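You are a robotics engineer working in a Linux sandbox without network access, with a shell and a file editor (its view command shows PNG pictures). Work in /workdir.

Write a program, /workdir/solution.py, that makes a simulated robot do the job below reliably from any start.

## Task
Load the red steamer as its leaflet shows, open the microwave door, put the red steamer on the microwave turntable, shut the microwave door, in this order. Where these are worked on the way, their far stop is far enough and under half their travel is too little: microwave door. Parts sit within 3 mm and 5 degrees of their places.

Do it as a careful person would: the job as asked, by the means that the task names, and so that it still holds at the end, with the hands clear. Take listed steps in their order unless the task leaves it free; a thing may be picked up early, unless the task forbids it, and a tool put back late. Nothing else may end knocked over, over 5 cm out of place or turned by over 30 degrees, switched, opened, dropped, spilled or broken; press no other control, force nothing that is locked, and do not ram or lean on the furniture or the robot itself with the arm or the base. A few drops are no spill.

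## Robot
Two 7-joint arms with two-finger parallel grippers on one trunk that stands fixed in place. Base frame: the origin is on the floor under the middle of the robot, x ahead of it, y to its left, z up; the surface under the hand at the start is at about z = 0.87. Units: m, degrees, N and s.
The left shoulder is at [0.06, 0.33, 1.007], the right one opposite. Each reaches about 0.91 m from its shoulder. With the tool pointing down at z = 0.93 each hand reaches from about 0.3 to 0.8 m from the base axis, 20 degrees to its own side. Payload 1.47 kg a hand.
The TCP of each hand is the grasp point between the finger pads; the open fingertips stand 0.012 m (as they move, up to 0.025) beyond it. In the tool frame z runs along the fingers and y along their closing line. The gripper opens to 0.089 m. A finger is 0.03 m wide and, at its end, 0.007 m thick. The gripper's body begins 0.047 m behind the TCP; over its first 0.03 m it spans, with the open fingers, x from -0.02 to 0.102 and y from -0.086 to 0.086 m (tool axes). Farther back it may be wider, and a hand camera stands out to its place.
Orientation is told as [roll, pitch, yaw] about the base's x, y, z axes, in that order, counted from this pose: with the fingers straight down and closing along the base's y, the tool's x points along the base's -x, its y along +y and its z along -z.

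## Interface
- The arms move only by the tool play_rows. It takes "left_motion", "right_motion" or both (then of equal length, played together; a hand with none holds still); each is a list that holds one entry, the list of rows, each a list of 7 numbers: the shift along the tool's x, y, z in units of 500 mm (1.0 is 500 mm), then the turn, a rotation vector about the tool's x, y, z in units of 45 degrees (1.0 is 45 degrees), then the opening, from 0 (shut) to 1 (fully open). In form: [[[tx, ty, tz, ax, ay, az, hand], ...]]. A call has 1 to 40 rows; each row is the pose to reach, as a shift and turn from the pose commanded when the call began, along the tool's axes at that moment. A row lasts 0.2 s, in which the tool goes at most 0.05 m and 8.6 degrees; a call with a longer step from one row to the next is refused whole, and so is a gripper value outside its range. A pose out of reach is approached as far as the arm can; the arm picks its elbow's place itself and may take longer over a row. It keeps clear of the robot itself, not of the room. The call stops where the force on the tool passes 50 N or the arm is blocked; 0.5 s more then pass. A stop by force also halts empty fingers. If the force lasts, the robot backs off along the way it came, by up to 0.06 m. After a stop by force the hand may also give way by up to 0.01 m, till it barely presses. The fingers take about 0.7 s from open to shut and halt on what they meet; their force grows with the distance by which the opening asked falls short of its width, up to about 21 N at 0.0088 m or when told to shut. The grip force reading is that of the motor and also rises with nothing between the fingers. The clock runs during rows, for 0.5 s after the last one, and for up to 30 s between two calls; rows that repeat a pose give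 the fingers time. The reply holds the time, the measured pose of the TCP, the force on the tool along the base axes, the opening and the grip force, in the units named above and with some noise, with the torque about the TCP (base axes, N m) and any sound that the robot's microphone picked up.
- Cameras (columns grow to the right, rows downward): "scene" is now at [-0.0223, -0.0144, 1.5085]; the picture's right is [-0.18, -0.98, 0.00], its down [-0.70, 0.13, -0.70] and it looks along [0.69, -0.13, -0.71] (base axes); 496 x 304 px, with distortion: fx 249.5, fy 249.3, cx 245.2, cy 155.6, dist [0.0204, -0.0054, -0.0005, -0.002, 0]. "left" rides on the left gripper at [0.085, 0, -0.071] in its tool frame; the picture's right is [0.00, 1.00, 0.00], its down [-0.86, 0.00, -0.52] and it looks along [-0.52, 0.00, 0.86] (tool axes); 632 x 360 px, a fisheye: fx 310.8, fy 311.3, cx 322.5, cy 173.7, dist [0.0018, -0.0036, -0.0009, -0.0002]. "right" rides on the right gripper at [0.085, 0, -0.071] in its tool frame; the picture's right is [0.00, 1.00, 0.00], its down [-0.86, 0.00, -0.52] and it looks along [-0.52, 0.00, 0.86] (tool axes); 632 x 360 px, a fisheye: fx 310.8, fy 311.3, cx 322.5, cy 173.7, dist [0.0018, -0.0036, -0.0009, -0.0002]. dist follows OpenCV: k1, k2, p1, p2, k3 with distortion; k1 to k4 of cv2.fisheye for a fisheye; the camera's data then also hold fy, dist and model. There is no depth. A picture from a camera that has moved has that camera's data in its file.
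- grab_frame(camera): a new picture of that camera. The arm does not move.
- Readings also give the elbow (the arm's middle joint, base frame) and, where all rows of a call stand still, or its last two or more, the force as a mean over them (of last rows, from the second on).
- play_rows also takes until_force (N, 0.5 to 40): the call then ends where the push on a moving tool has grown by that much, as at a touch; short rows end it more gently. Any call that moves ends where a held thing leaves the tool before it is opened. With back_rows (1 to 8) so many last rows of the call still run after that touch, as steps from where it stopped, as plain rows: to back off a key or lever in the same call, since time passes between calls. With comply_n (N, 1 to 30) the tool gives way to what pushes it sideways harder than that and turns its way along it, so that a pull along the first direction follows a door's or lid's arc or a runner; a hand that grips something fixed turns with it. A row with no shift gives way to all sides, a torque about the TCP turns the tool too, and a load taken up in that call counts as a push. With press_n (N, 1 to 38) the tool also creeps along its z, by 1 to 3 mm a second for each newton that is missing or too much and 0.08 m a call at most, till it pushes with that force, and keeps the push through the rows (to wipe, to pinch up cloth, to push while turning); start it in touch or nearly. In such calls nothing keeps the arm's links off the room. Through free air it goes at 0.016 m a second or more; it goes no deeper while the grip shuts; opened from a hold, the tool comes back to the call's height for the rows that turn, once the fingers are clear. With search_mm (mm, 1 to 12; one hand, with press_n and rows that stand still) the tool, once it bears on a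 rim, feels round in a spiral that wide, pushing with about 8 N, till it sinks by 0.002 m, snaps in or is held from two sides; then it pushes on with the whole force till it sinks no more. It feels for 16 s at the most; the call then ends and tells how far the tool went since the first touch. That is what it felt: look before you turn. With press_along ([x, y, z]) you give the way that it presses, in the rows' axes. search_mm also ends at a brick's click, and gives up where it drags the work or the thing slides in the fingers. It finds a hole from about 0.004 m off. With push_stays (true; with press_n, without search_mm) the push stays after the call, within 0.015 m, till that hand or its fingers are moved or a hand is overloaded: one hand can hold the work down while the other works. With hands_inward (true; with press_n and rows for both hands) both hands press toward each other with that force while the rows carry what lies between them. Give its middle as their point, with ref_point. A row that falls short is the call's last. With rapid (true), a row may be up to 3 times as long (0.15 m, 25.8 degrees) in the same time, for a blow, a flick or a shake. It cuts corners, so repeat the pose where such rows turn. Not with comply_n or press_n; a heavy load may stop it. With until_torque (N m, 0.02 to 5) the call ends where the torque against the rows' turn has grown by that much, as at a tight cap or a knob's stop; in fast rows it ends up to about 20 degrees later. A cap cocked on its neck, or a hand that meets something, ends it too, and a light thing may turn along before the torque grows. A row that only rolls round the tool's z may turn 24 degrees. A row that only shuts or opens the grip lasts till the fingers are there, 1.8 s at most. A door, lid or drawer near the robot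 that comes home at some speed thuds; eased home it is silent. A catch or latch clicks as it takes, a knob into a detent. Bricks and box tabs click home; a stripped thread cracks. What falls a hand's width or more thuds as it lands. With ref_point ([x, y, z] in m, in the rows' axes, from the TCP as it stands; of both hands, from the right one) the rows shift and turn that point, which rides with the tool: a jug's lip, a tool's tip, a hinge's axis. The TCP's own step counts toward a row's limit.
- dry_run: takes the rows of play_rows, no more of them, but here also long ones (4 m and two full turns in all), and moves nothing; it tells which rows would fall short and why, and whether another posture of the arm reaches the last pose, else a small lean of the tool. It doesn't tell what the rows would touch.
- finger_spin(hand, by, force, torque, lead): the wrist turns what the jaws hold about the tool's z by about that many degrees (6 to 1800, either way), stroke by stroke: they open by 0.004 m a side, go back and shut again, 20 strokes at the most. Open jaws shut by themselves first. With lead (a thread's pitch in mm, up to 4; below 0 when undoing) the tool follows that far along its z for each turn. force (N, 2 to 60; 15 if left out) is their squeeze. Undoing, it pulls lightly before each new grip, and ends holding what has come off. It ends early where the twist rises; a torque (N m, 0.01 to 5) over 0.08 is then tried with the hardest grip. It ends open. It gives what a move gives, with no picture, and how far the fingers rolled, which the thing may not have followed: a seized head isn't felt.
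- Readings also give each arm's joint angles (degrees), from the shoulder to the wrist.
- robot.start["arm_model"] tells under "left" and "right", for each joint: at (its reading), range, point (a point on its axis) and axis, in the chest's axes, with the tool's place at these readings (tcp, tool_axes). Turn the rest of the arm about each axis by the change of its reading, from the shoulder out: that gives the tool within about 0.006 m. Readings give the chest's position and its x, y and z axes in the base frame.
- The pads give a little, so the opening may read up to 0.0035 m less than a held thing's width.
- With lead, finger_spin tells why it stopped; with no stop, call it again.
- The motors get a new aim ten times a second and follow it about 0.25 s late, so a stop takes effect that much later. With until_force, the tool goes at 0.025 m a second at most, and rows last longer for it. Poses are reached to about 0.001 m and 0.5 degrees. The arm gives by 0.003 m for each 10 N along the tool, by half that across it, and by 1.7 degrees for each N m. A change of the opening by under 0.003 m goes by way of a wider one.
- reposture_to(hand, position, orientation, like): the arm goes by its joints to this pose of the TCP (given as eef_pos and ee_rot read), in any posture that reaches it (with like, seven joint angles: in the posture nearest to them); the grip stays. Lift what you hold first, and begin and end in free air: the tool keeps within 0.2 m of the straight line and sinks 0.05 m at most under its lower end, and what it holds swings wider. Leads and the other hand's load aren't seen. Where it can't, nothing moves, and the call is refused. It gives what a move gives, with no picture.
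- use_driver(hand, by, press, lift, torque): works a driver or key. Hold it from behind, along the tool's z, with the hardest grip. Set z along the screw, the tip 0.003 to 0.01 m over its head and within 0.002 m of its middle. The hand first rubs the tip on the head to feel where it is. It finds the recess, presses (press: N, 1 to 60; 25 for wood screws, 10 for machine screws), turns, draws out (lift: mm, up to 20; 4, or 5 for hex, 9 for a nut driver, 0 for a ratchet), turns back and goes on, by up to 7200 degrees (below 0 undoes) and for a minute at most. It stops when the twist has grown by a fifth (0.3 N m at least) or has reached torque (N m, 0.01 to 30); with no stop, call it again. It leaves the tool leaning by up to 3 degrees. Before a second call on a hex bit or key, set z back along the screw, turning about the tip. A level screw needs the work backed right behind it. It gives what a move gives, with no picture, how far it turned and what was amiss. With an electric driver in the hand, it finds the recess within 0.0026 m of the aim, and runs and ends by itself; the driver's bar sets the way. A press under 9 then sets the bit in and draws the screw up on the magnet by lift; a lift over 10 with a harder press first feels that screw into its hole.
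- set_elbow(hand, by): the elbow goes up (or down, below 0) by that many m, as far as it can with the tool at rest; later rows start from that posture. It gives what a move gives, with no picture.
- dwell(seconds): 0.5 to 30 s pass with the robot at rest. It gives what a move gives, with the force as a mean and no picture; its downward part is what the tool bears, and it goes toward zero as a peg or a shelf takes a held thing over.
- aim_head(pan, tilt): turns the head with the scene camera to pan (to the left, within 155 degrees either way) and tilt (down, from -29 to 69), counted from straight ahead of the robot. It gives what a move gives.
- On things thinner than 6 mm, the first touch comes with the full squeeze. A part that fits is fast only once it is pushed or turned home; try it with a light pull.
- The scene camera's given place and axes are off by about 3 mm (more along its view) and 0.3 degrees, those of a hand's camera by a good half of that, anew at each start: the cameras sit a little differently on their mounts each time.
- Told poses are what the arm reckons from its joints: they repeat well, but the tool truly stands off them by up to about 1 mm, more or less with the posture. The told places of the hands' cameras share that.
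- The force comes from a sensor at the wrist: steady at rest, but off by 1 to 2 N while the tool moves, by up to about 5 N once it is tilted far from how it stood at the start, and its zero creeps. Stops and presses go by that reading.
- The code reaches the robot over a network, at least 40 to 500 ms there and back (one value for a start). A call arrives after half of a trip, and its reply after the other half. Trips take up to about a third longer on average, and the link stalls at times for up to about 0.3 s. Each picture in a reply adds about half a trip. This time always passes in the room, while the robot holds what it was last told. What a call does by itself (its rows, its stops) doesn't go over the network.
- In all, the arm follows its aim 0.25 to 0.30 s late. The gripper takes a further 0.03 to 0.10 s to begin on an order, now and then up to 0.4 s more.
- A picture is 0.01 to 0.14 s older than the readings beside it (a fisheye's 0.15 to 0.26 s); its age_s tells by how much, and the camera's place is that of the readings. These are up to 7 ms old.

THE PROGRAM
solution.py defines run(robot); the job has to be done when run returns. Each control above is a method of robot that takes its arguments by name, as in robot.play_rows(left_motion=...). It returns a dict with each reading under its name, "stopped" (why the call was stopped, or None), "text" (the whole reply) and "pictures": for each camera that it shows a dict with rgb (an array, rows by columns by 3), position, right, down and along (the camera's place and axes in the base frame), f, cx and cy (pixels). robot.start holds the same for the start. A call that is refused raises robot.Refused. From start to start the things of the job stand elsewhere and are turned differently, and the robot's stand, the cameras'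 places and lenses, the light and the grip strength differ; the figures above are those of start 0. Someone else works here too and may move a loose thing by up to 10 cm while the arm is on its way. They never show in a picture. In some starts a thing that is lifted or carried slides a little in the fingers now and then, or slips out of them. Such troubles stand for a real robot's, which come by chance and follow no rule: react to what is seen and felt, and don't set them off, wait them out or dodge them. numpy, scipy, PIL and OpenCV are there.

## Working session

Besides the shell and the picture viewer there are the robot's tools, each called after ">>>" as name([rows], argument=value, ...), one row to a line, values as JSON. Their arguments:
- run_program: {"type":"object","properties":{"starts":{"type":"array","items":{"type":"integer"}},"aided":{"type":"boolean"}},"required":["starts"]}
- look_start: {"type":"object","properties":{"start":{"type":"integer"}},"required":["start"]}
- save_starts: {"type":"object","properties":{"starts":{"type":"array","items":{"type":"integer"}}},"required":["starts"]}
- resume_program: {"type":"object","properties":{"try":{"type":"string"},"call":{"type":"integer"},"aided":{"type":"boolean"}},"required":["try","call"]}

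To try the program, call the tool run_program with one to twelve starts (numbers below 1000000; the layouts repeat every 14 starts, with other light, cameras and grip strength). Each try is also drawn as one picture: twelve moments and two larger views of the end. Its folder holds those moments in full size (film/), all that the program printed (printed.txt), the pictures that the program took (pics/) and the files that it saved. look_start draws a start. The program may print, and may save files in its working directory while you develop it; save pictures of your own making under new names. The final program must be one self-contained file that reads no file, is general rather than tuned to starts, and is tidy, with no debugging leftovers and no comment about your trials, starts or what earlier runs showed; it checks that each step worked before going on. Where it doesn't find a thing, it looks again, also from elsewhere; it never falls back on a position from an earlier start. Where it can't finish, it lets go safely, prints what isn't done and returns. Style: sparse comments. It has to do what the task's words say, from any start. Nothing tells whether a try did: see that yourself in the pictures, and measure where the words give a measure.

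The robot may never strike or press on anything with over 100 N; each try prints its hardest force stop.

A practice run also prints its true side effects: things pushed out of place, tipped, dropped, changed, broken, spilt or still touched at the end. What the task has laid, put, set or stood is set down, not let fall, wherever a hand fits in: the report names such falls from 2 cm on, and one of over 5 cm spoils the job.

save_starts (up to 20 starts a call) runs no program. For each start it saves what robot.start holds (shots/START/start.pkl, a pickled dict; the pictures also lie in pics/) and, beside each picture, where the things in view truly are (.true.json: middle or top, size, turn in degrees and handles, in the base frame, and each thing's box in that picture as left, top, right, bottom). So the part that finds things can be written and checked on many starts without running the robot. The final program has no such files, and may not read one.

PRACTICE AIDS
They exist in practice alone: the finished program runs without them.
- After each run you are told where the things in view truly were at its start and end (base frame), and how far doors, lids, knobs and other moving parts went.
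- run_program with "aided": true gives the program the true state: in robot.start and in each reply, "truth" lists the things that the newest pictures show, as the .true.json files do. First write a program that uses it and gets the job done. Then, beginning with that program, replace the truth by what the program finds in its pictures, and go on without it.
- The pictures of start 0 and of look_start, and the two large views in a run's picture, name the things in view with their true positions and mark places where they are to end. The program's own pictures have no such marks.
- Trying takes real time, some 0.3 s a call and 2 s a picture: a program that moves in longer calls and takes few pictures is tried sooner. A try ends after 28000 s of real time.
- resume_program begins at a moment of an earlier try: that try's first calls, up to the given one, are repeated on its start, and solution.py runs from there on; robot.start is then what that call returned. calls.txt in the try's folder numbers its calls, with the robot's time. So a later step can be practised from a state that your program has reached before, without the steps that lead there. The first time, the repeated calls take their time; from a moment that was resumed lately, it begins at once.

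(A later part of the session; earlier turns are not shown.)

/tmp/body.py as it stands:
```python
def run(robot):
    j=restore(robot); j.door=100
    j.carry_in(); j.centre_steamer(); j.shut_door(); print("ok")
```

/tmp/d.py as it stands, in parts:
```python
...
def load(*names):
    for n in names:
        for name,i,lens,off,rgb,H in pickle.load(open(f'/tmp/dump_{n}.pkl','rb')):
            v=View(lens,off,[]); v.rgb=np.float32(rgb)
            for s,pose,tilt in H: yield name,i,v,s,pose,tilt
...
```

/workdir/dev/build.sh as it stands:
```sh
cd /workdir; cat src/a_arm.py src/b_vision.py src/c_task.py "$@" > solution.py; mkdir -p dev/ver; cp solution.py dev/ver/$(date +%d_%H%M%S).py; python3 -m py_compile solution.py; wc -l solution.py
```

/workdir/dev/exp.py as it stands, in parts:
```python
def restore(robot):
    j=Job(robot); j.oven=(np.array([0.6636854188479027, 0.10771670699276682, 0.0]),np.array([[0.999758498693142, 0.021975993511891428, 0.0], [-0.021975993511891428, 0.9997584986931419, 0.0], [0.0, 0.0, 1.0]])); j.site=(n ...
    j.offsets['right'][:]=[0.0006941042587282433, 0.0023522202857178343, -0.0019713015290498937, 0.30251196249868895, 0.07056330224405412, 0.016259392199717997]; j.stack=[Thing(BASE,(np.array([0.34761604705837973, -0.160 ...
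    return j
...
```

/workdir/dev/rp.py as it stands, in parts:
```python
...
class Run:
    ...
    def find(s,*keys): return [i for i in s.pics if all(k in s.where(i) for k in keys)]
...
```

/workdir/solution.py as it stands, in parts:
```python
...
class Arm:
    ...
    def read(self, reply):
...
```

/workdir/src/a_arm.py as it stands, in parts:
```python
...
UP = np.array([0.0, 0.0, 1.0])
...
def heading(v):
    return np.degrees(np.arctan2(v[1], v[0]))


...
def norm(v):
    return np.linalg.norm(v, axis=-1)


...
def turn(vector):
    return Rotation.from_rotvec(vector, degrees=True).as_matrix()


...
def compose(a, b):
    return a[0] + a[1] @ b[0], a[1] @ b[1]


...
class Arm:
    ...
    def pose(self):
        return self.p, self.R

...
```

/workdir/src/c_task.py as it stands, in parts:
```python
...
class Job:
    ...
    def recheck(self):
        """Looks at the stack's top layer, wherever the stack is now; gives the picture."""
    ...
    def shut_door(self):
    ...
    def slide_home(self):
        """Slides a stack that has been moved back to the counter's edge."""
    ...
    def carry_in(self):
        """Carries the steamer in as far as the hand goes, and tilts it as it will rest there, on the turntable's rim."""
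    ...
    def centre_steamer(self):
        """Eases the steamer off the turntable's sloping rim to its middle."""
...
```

```bash
cd /workdir && export OMP_NUM_THREADS=1 && cat > /tmp/baskets.py <<'EOF'
import glob, json, sys, numpy as np, cv2
run = sys.argv[1]
tiles=[]
for d in sorted(glob.glob(f'runs/{run}_start*')):
    last={}
    for j in sorted(glob.glob(d+'/pics/*_right.json')):
        c=json.load(open(j)); aim=np.array(c['position'])+0.2*np.array(c['along'])
        if aim[0]<0.42 and c['along'][2]<-0.9:
            if abs(aim[2]-0.944)<0.008: last.setdefault('g',[]).append((j,aim[2]))
            if abs(aim[2]-0.989)<0.008: last.setdefault('w',[]).append((j,aim[2]))
    def crop(j):
        im=cv2.imread(j[:-5]+'.png'); c=json.load(open(j)); x,y=int(c['cx']),int(c['cy'])
        return im[y-125:y+125,x-125:x+125]
    g=crop(last['g'][-1][0])
    ws=[crop(j) for j,_ in last['w']]
    ws=[w for w in ws if (w[40:210,40:210,2].astype(float)-w[40:210,40:210,1]).mean()<30]
    t=np.hstack([cv2.resize(g,(200,200),interpolation=cv2.INTER_AREA),cv2.resize(ws[-1],(200,200),interpolation=cv2.INTER_AREA)])
    cv2.putText(t,d.split('start')[1],(3,16),0,0.6,(0,255,255),2)
    tiles.append(t)
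while len(tiles)%3: tiles.append(0*tiles[0])
cv2.imwrite(f'/tmp/baskets_{run}.png',np.vstack([np.hstack(tiles[i:i+3]) for i in range(0,len(tiles),3)]))
EOF
python3 /tmp/baskets.py 045
cat > /tmp/meas.py <<'EOF'
import numpy as np
u=lambda a: np.array([np.cos(np.radians(a)),np.sin(np.radians(a))])
# turntable, base(x,y,turn), green, white, lid, plug, corn, dumplings (mm)
D={181:((792,257),(774,250,-66),(793,259,24),(792,260,114),(793,260,114),(793,260),[],[]),
182:((792,157),(771,148,-67),(791,155,113),(792,155,23),None,(793,155),[(749,172),(809,199),(774,112),(834,138)],[(810,198),(836,137),(749,173),(775,112)]),
183:((792,157),(773,148,-67),(793,157,23),(793,157,113),None,(793,158),[(775,114),(812,200),(837,139),(751,175)],[(811,201),(750,175),(837,139)]),
184:((792,157),(772,151,-67),(792,158,-157),(791,157,113),None,(791,157),[(809,202),(774,115),(834,140)],[(807,201),(748,174),(835,140)]),
185:((792,257),(779,251,-64),(798,261,26),(799,262,116),(799,262,116),(799,262),[],[]),
186:((792,157),(770,144,-67),(790,153,113),(791,153,113),None,(792,153),[(808,195),(834,135),(748,171),(773,110)],[(809,196),(748,171),(774,111),(834,135)]),
187:((792,257),(770,249,-66),(790,258,23),(790,257,113),(791,257,113),(791,257),[],[]),
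188:((792,257),(773,248,-67),(792,256,23),(792,257,-67),(792,256,113),(792,256),[],[]),
189:((842,307),(820,296,-66),(840,305,24),(841,305,114),(842,304,114),(842,304),[],[]),
190:((792,257),(775,248,-66),(795,257,24),(796,256,114),(797,256,114),(797,256),[],[]),
191:((792,57),(774,47,-67),(795,55,114),(795,54,114),None,(795,54),[(839,38),(812,99),(778,11),(751,72)],[(837,37),(779,10),(752,70)]),
192:((842,207),(819,200,-67),(839,208,23),(840,208,113),(840,208,113),(840,208),[(797,225),(883,191),(822,164)],[(857,251),(884,191),(797,225),(823,164)])}
n=lambda a,b: np.linalg.norm(np.array(a[:2],float)-np.array(b[:2],float))
for s,(tt,b,g,w,l,p,cs,ds) in D.items():
    c=np.array(b[:2])+21.5*u(b[2]+90)
    f=lambda B,L:[round(min(n(np.array(B[:2])+46.7*u(B[2]+45+90*k),x) for k in range(4)),1) for x in L]
    print(s,f"off middle {n(c,tt):.1f} green {n(g,c):.1f} white {n(w,g):.1f} lid {n(l,w) if l else float('nan'):.1f} plug {n(p,l or w):.1f}","corn",*f(g,cs),"dump",*f(w,ds))
EOF
python3 /tmp/meas.py
```

```text
181 off middle 2.4 green 0.7 white 1.4 lid 1.0 plug 0.0 corn dump
182 off middle 1.3 green 1.4 white 1.0 lid nan plug 1.0 corn 1.4 0.9 0.6 0.6 dump 0.6 0.9 0.6 0.6
183 off middle 1.0 green 0.6 white 0.0 lid nan plug 1.0 corn 0.6 1.5 0.9 1.4 dump 0.9 0.6 0.9
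184 off middle 2.4 green 1.4 white 1.4 lid nan plug 0.0 corn 0.9 0.6 1.4 dump 1.7 0.6 0.9
185 off middle 7.2 green 0.7 white 1.4 lid 0.0 plug 0.0 corn dump
186 off middle 5.1 green 0.6 white 1.0 lid nan plug 1.0 corn 1.4 0.9 1.4 0.6 dump 0.6 0.6 1.4 0.6
187 off middle 2.5 green 0.4 white 1.0 lid 1.0 plug 0.0 corn dump
188 off middle 1.0 green 0.9 white 1.0 lid 1.0 plug 0.0 corn dump
189 off middle 3.3 green 0.4 white 1.0 lid 1.4 plug 0.0 corn dump
190 off middle 2.7 green 0.4 white 1.4 lid 1.0 plug 0.0 corn dump
191 off middle 2.4 green 1.3 white 1.0 lid nan plug 0.0 corn 0.5 0.5 0.5 0.5 dump 1.6 0.8 0.9
192 off middle 3.5 green 0.5 white 1.0 lid 0.0 plug 0.0 corn 1.4 0.9 0.9 dump 0.6 0.9 0.6 0.9
```

View /tmp/baskets_045.png

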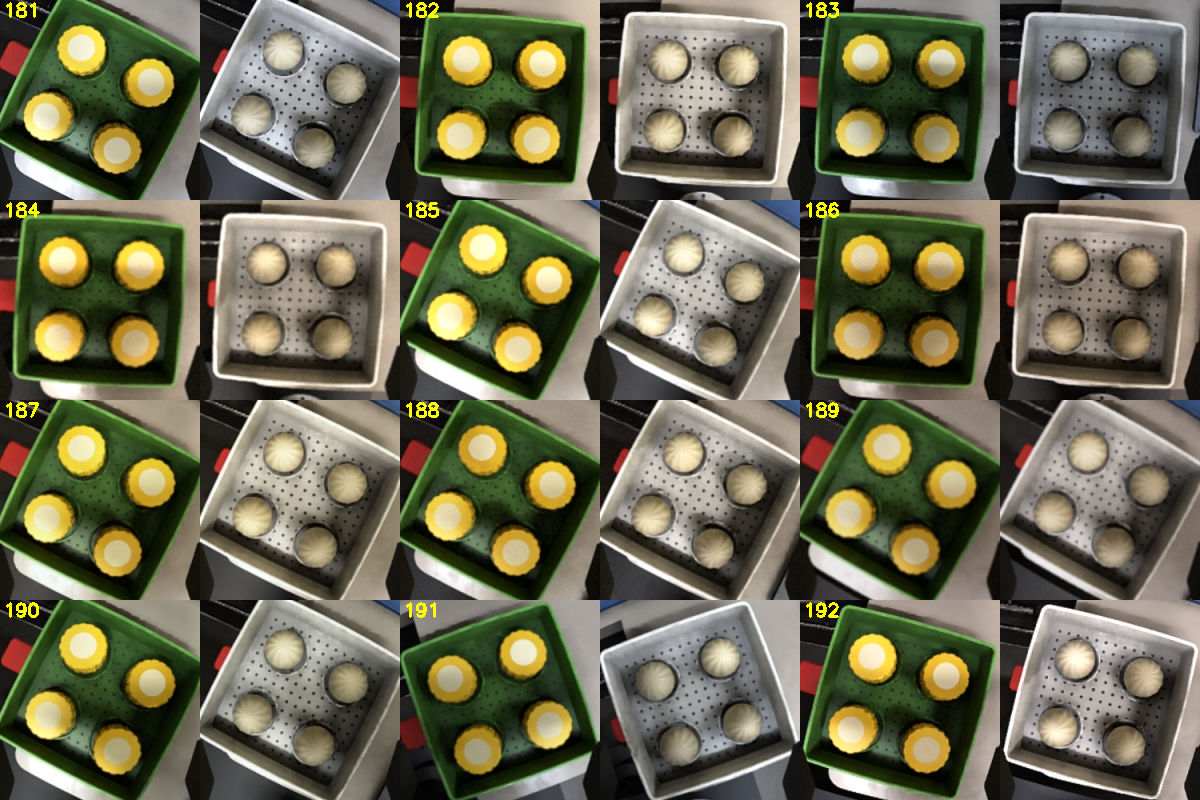

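```bash
cd /workdir && export OMP_NUM_THREADS=1 && cat dev/mk.py && cat dev/wrap.py | head -70; cat runs/045_start187/pics/$(ls runs/045_start187/pics | grep json | sed -n 40p) | tr -d ' \n' | cut -c1-600; echo; for d in runs/045_start*; do echo $d $(grep -c grab_frame $d/calls.txt) $(grep -c play_rows $d/calls.txt) $(grep -c reposture $d/calls.txt) $(awk '{ $1="";$2="";$3="";$4=""; print }' $d/calls.txt | sort | uniq -c | tr -s ' \n' ' '); done
```

```text
"""mk.py RUN LOGIDX body.py -> dev/exp.py: restore(robot) rebuilds the job's state at that call"""
exec(open('/workdir/dev/rp.py').read())
r=Run(sys.argv[1]); I=int(sys.argv[2]); j=prep(r,True)
v=r.view(r.find('measure_edge')[-1]); j.look=lambda *a:v; j.measure_edge()
W=[]
for i in range(I,-1,-1):
    if isinstance(r.log[i][3],str): continue
    for t in r.true(i):
        same=[w for w in W if w.kind is t.kind]
        if len(same)<(4 if t.kind in (CORN,DUMPLING) else 1) and all(norm(w.middle-t.middle)>.02 for w in same) and norm(t.middle-r.state(i).right.p)>.05: W.append(t)
K={BASE:'BASE',GREEN:'GREEN',WHITE:'WHITE',LID:'LID',CORN:'CORN',DUMPLING:'DUMPLING',PLUG:'PLUG'}
L=lambda T:'['+', '.join(f'Thing({K[t.kind]},(np.array({t.pose[0].tolist()}),turn({t.yaw}*UP)))' for t in sorted(T,key=lambda t:t.pose[0][2]))+']'
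on=[t for t in W if norm((t.middle-j.site[0])[:2])<.06]
open('/workdir/dev/exp.py','w').write(f'''

def restore(robot):
    j=Job(robot); j.oven=(np.array({j.oven[0].tolist()}),np.array({j.oven[1].tolist()})); j.site=(np.array({j.site[0].tolist()}),np.array({j.site[1].tolist()}))
    j.offsets['right'][:]={j.offsets['right'].tolist()}; j.stack={L(on)}; j.loose={L([t for t in W if t not in on])}
    return j
'''+open(sys.argv[3]).read()+open('/workdir/dev/wrap.py').read()); print(j.site[0],heading(j.site[1][:,0]),[t.kind.name for t in on],len(W))


import pickle, time, sys, traceback
class Logged:
    def __init__(s, robot):
        s._r=robot; s.start=robot.start; s.Refused=robot.Refused; s.log=[]
    def __getattr__(s, name):
        def call(**kw):
            where=[f.name for f in traceback.extract_stack()[:-1] if f.filename==call.__code__.co_filename and f.name[0]!="<" and f.name!="run"]
            try: r=getattr(s._r,name)(**kw)
            except s.Refused as e: s.log.append((name,where,kw,str(e))); raise
            s.log.append((name,where,kw,{k:({c:{a:b for a,b in p.items() if a!="rgb"} for c,p in v.items()} if k=="pictures" else v) for k,v in r.items()}))
            return r
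        return call
_run=run
def run(robot):
    L=Logged(robot); t=time.process_time()
    try: _run(L)
    except Exception: print(traceback.format_exc()[-500:])
    finally: pickle.dump((dict(robot.start),L.log),open("log.pkl","wb"))
{"position":[0.3867,-0.3023,1.0819],"right":[-0.7071,-0.7071,0.002],"down":[-0.6047,0.6063,0.5165],"along":[-0.3664,0.364,-0.8563],"f":310.8,"cx":322.5,"cy":173.7,"fy":311.3,"dist":[0.0018,-0.0036,-0.0009,-0.0002],"model":"fisheye","age_s":0.228}

runs/045_start181 85 327 108 521
runs/045_start182 81 358 112 552
runs/045_start183 81 327 108 517
runs/045_start184 81 327 108 517
runs/045_start185 81 325 106 513
runs/045_start186 84 328 112 525
runs/045_start187 95 350 127 573
runs/045_start188 82 324 107 514
runs/045_start189 85 390 110 586
runs/045_start190 81 330 107 519
runs/045_start191 86 338 117 542
runs/045_start192 81 310 106 498
```

```bash
cd /workdir && export OMP_NUM_THREADS=1 && cat > /tmp/sig.py <<'EOF'
import glob, itertools, sys
for d in sorted(glob.glob(f'runs/{sys.argv[1]}_start*')):
    s=[l.split()[3] for l in open(d+'/calls.txt')]
    s=[x for x in s if x!='reposture_to']
    out=''
    for k,g in itertools.groupby(s):
        n=len(list(g)); out+= '.'*n if k=='grab_frame' else str(n) if k=='play_rows' else 'H'
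    print(d[-3:],out)
EOF
python3 /tmp/sig.py 045
cat > /tmp/mont.py <<'EOF'
import glob, sys, cv2, numpy as np
d,a,b=sys.argv[1],int(sys.argv[2]),int(sys.argv[3])
T=[]
for f in sorted(glob.glob(f'runs/{d}/pics/*_right.png')):
    n=int(f.split('/')[-1][:3])
    if a<=n<=b:
        t=cv2.resize(cv2.imread(f)[:,76:556],(200,150),interpolation=cv2.INTER_AREA); cv2.putText(t,str(n),(3,14),0,0.5,(255,0,255),2); T.append(t)
while len(T)%7: T.append(0*T[0])
cv2.imwrite(sys.argv[4],np.vstack([np.hstack(T[i:i+7]) for i in range(0,len(T),7)]))
EOF
ls runs/045_start187/pics | grep right.png | tr '\n' ' ' | sed 's/_right.png//g'
```

```text
181 ...................4.1..3.18..3.6.1.13...4.6.10..4.6.10..3.5.10..4.6.10..4.6.1.12...4.6.9..3.6.10..4.6.9..4.6.10..3.6.10...3.5.10.H.6..15..19.9.14.
182 1...................4.16..4.6.10...4.6.52..4.5.9..4.6.9..4.6.10..4.6.1.10...4.5.10..4.6.10..4.6.9..3.6.10..3.5.9...4.6.10.H.6..15..19.9.14.
183 1...................4.19..4.6.13...3.6.10..4.6.10..4.6.10..4.6.9..3.6.1.12...4.6.10..4.6.10..3.6.10..4.6.10..3.6.10...4.5.10.H.6..15..19.9.14.
184 ...................4.18..3.6.13...4.6.10..4.6.10..3.6.10..4.6.9..4.6.1.13...4.6.10..4.6.10..4.5.10..4.6.10..4.6.10...4.6.9.H.6..15..19.9.14.
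185 ....................3.19..4.5.13...4.6.10..4.6.10..4.6.10..4.6.10..4.5.13...4.6.10..4.5.10..4.6.10..4.6.10..4.6.10...4.5.10.H.5..15..19.8.14.
186 ....................4.19..4.6.1.13...4.6.10..4.6.10..4.6.10...4.6.10..4.6.1.13...3.5.10..3.6.10..3.6.10..4.6.9..4.6.10...4.6.10.H.6..15..19.8.14.
187 1...................4.19..4.6.13...4.6.10..4.6.9..4.6.10..3.6.9..4.6.1.13...4.6.10..3.6.10..4.6.10..4.7.10..........4.6.10....4.6.10...4.6.9.H.6..15..19.9.14.
188 ....................4.19..4.6.13...3.5.10..4.6.10..4.6.10..4.5.9..4.6.1.13...4.5.10..4.6.10..4.6.9..4.6.10..3.6.10...4.6.10.H.5..15..19.8.14.
189 1....................3.19..4.6.13...3.6.10..4.6.52..4.6.10..4.6.10..3.6.1.13...4.5.10..4.6.10..3.6.10..4.6.10.4.6.10..4.6.10...3.6.10.H.6..15..19.9.14.
190 ...................4.19..4.5.13...4.6.10..4.6.9..4.6.9..4.5.9..4.6.1.13...4.6.10..4.6.10..4.6.10..4.6.11..4.6.10...4.6.11.H.6..15..19.9.14.
191 .....................4.16..3.6.10...4.6.10..4.6.10..4.6.10..4.6.10..4.6.10...4.16..3.6.10..4.6.10..4.6.10..4.5.10..4.6.1.9...3.5.10.H.6..15..19.9.14.
192 ....................4.15..4.6.10...4.6.10..3.5.10..4.6.10..4.5.10..4.6.10...4.6.8..4.6.8..4.5.9..4.6.9..3.6.10...4.6.9.H.6..15..19.9.14.
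000 005 010 013 015 017 020 022 025 028 030 033 035 038 040 044 047 049 052 054 062 089 091 099 109 127 129 131 138 148 162 164 172 181 193 196 203 212 225 227 234 244 256 258 264 273 275 291 293 295 302 311 324 326 331 340 353 355 363 373 385 387 394 403 416 418 420 422 424 426 428 430 433 437 443 451 464 467 472 476 482 490 503 505 508 514 522 534 572 595 605 
```

```bash
cd /workdir && export OMP_NUM_THREADS=1 && python3 /tmp/mont.py 045_start187 385 505 /tmp/m1.png && python3 /tmp/mont.py 045_start189 385 480 /tmp/m2.png && python3 /tmp/mont.py 045_start191 235 300 /tmp/m3.png && python3 /tmp/mont.py 045_start181 40 80 /tmp/m4.png && python3 -c "
import cv2,numpy as np
I=[cv2.imread(f'/tmp/m{i}.png') for i in (2,3,4)]
cv2.imwrite('/tmp/m5.png',np.vstack([np.vstack([i,np.full((8,1400,3),255,np.uint8)]) for i in I]))"
```

```text
(no output)
```

View /tmp/m1.png

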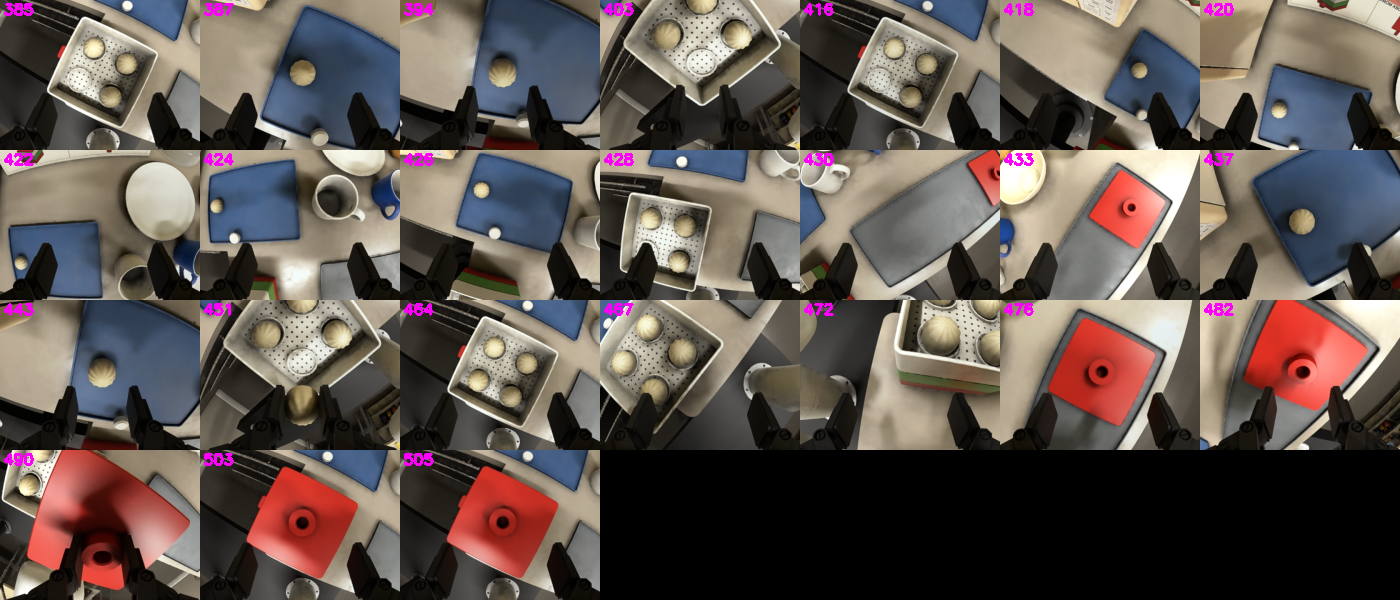

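View /tmp/m5.png

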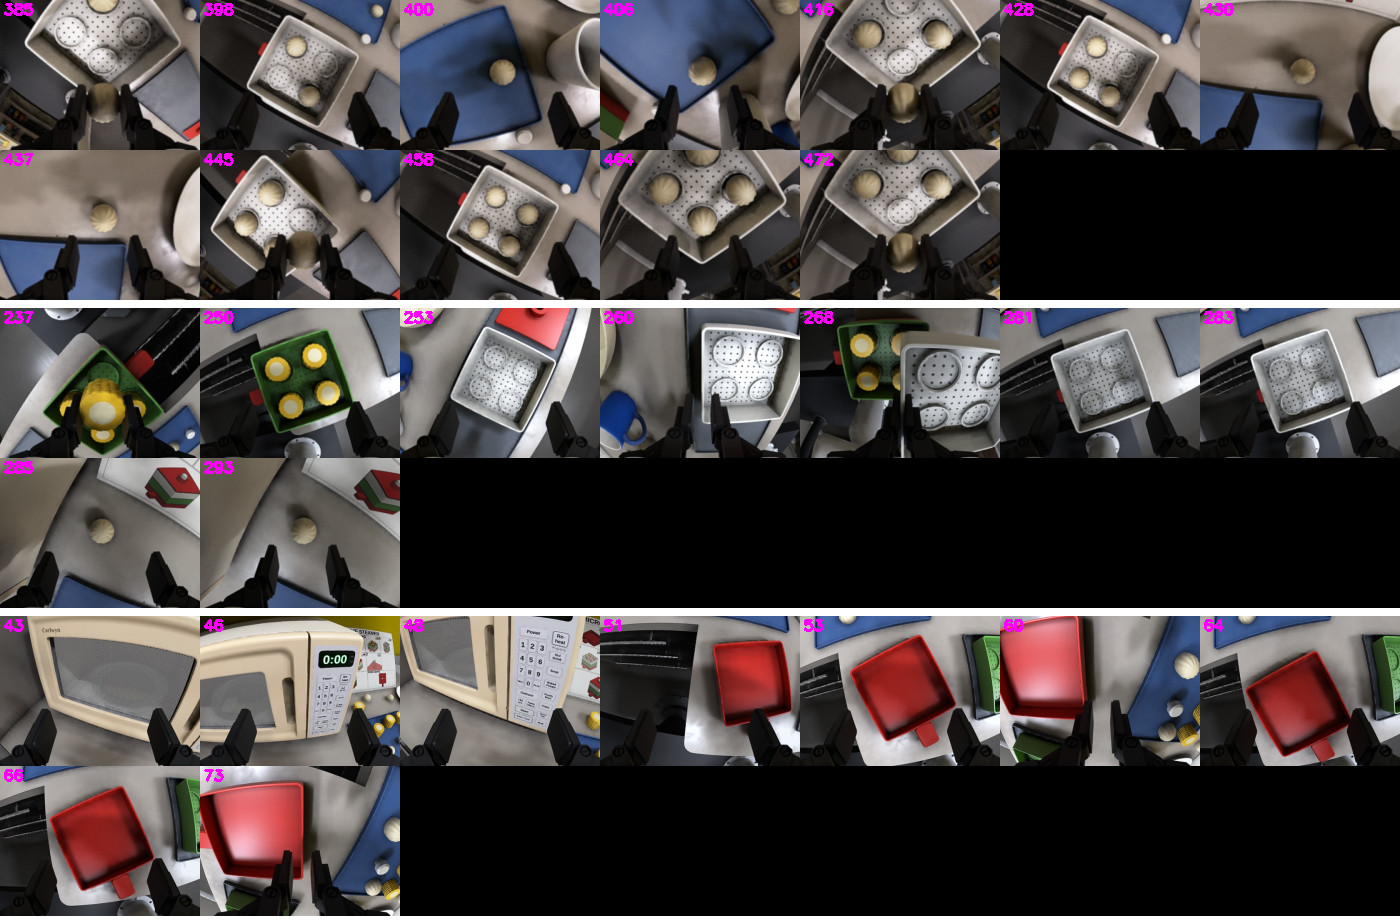

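```bash
cd /workdir && export OMP_NUM_THREADS=1 && cp solution.py dev/final_045.py && md5sum solution.py && cat /tmp/body.py; python3 - <<'EOF'
exec(open('/workdir/dev/rp.py').read())
for name in ('044_start169','044_start173'):
    r=Run(name); i=r.find('carry_in')[0]
    print(name,i,[ (k,r.log[k][0],r.log[k][3]['time_s'] if not isinstance(r.log[k][3],str) else 'ref') for k in range(i-2,i+1)], sum(isinstance(l[3],str) for l in r.log[:i]))
    print([l for l in open(f'runs/{name}/calls.txt').read().split('\n')][i-3:i+1])
EOF
```

```text
44ae57746bc8daa59be1658a3fc922a2  solution.py
def run(robot):
    j=restore(robot); j.door=100
    j.carry_in(); j.centre_steamer(); j.shut_door(); print("ok")Traceback (most recent call last):
  File "<stdin>", line 4, in <module>
KeyError: 'time_s'
```

```bash
cd /workdir && export OMP_NUM_THREADS=1 && python3 - <<'EOF'
exec(open('/workdir/dev/rp.py').read())
for name in ('044_start169',):
    r=Run(name); i=r.find('carry_in')[0]
    print(name,i,[ (k,r.log[k][0],r.log[k][1][:3],r.log[k][3].get('time_s') if not isinstance(r.log[k][3],str) else 'ref') for k in range(i-5,i+1)], sum(isinstance(l[3],str) for l in r.log[:i]))
    print([l for l in open(f'runs/{name}/calls.txt').read().split('\n')][i-5:i+1])
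EOF
```

```text
044_start169 450 [(445, 'play_rows', ['attempt', 'open_door', 'push_door'], 739.0), (446, 'play_rows', ['attempt', 'open_door', 'push_door'], 740.2), (447, 'reposture_to', ['attempt', 'open_door', 'park'], 742.3), (448, 'grab_frame', ['attempt', 'open_door', 'see_door'], None), (449, 'reposture_to', ['attempt', 'carry_in', 'take_handle'], 745.0), (450, 'grab_frame', ['attempt', 'carry_in', 'take_handle'], None)] 0
['446 739.0 s play_rows', '447 740.2 s play_rows', '448 742.3 s reposture_to', '449 742.4 s grab_frame', '450 745.0 s reposture_to', '451 745.1 s grab_frame']
```

```bash
cd /workdir && export OMP_NUM_THREADS=1 && cat > /tmp/body.py <<'EOF'
def run(robot):
    j=restore(robot); j.door=100
    j.recheck()
    site=j.site
    j.site=compose(site,(np.array([0.03,0.025,0.0]),turn(8*UP)))
    j.slide_home(); j.site=site; j.recheck()
    print("moved by", np.round(j.stack[0].pose[0]-site[0],4), round(j.stack[0].yaw-heading(site[1][:,0]),1))
    j.carry_in(); j.centre_steamer(); j.shut_door(); print("ok")
EOF
python3 dev/mk.py 044_start169 448 /tmp/body.py && sh dev/build.sh dev/exp.py
```

```text
[ 0.298  -0.3148  0.87  ] -90.254212740708 ['red base', 'green basket', 'corn', 'corn', 'corn', 'white basket', 'dumpling', 'dumpling', 'dumpling', 'lid', 'vent plug', 'corn', 'dumpling'] 13
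1537 solution.py
```

>>> resume_program(try="044_start169", call=449, aided=true)

```text
start 169: the program ran to its end; ended at 963 s after 99 calls; force stops 0; side effects: none; picture: runs/046_start169/film.png
truly, at the start (base frame, m): red steamer middle [0.343, -0.339, 0.885], turned -88.0 degrees; green steamer basket middle [0.347, -0.526, 0.899], turned -92.0 degrees; corn piece middle [0.489, -0.245, 0.89], turned 23.0 degrees; corn piece middle [0.625, -0.258, 0.89], turned -32.0 degrees; corn piece middle [0.624, -0.381, 0.89], turned -40.0 degrees; corn piece middle [0.668, -0.476, 0.886], turned -90.0 degrees; white steamer basket middle [0.342, -0.696, 0.899], turned -92.0 degrees; dumpling middle [0.555, -0.234, 0.889], turned -90.0 degrees; dumpling middle [0.555, -0.295, 0.889], turned -90.0 degrees; dumpling middle [0.734, -0.308, 0.885], turned -170.0 degrees; dumpling middle [0.555, -0.417, 0.889], turned -90.0 degrees; red steamer lid middle [0.337, -0.866, 0.888], turned -92.0 degrees; white vent plug middle [0.485, -0.314, 0.887], turned 17.0 degrees; microwave door middle [0.638, 0.154, 1.039], turned to 0.0 degrees (shut 0.0, open 100.0); power level key middle [0.615, -0.08, 1.096], slid to -0.0 (shut 0.0, open 0.001); one key middle [0.615, -0.066, 1.076], slid to -0.0 (shut 0.0, open 0.001)
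truly, at the end (base frame, m): red steamer middle [0.775, 0.147, 0.963], turned -66.0 degrees; green steamer basket middle [0.795, 0.157, 0.997], turned 24.0 degrees; corn piece middle [0.779, 0.114, 0.998], turned 77.0 degrees; corn piece middle [0.838, 0.141, 0.998], turned 119.0 degrees; corn piece middle [0.752, 0.174, 0.998], turned 128.0 degrees; white steamer basket middle [0.795, 0.158, 1.041], turned 114.0 degrees; dumpling middle [0.812, 0.202, 1.041], turned -36.0 degrees; dumpling middle [0.752, 0.175, 1.041], turned 54.0 degrees; dumpling middle [0.838, 0.141, 1.041], turned 24.0 degrees; red steamer lid middle [0.796, 0.158, 1.074], turned 114.0 degrees; white vent plug middle [0.796, 0.158, 1.089], turned 131.0 degrees; microwave door middle [0.638, 0.154, 1.039], turned to 0.0 degrees (shut 0.0, open 100.0); long steamer tray middle [0.342, -0.696, 0.876], turned -92.0 degrees; mug middle [0.53, -0.54, 0.917], turned -125.0 degrees; mug middle [0.545, -0.68, 0.917], turned 160.0 degrees
truly, parts that move: microwave door turns from 0 (shut) to 100 (open) degrees: 0 at the start, 0 to 99.7 on the way, 0 at the end; power level key slides from 0 (shut) to 1 (open) mm: -0 at the start, -0 to -0 on the way, -0 at the end; one key slides from 0 (shut) to 1 (open) mm: -0 at the start, -0 to -0 on the way, -0 at the end; reheat key slides from 0 (shut) to 1 (open) mm: -0 at the start, -0 to -0 on the way, -0 at the end; hot drink key slides from 0 (shut) to 1 (open) mm: -0 at the start, -0 to -0 on the way, -0 at the end; four key slides from 0 (shut) to 1 (open) mm: -0 at the start, -0 to -0 on the way, -0 at the end; eight key slides from 0 (shut) to 1 (open) mm: -0 at the start, -0 to -0 on the way, -0 at the end; seven key slides from 0 (shut) to 1 (open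) mm: -0 at the start, -0 to -0 on the way, -0 at the end
moved by [ 0.023  -0.0301  0.    ] 8.3
ok
```

```bash
cd /workdir && sh dev/build.sh && md5sum solution.py dev/final_045.py; grep -nE "truth|open\(|pickle|imwrite|print\(|start [0-9]|run [0-9]" solution.py
```

```text
1503 solution.py
44ae57746bc8daa59be1658a3fc922a2  solution.py
44ae57746bc8daa59be1658a3fc922a2  dev/final_045.py
1501:            print(f"Stopped: {trouble}. Not done: {', '.join(name for name, _ in steps[k:])}.")
1503:    print("Done.")
```

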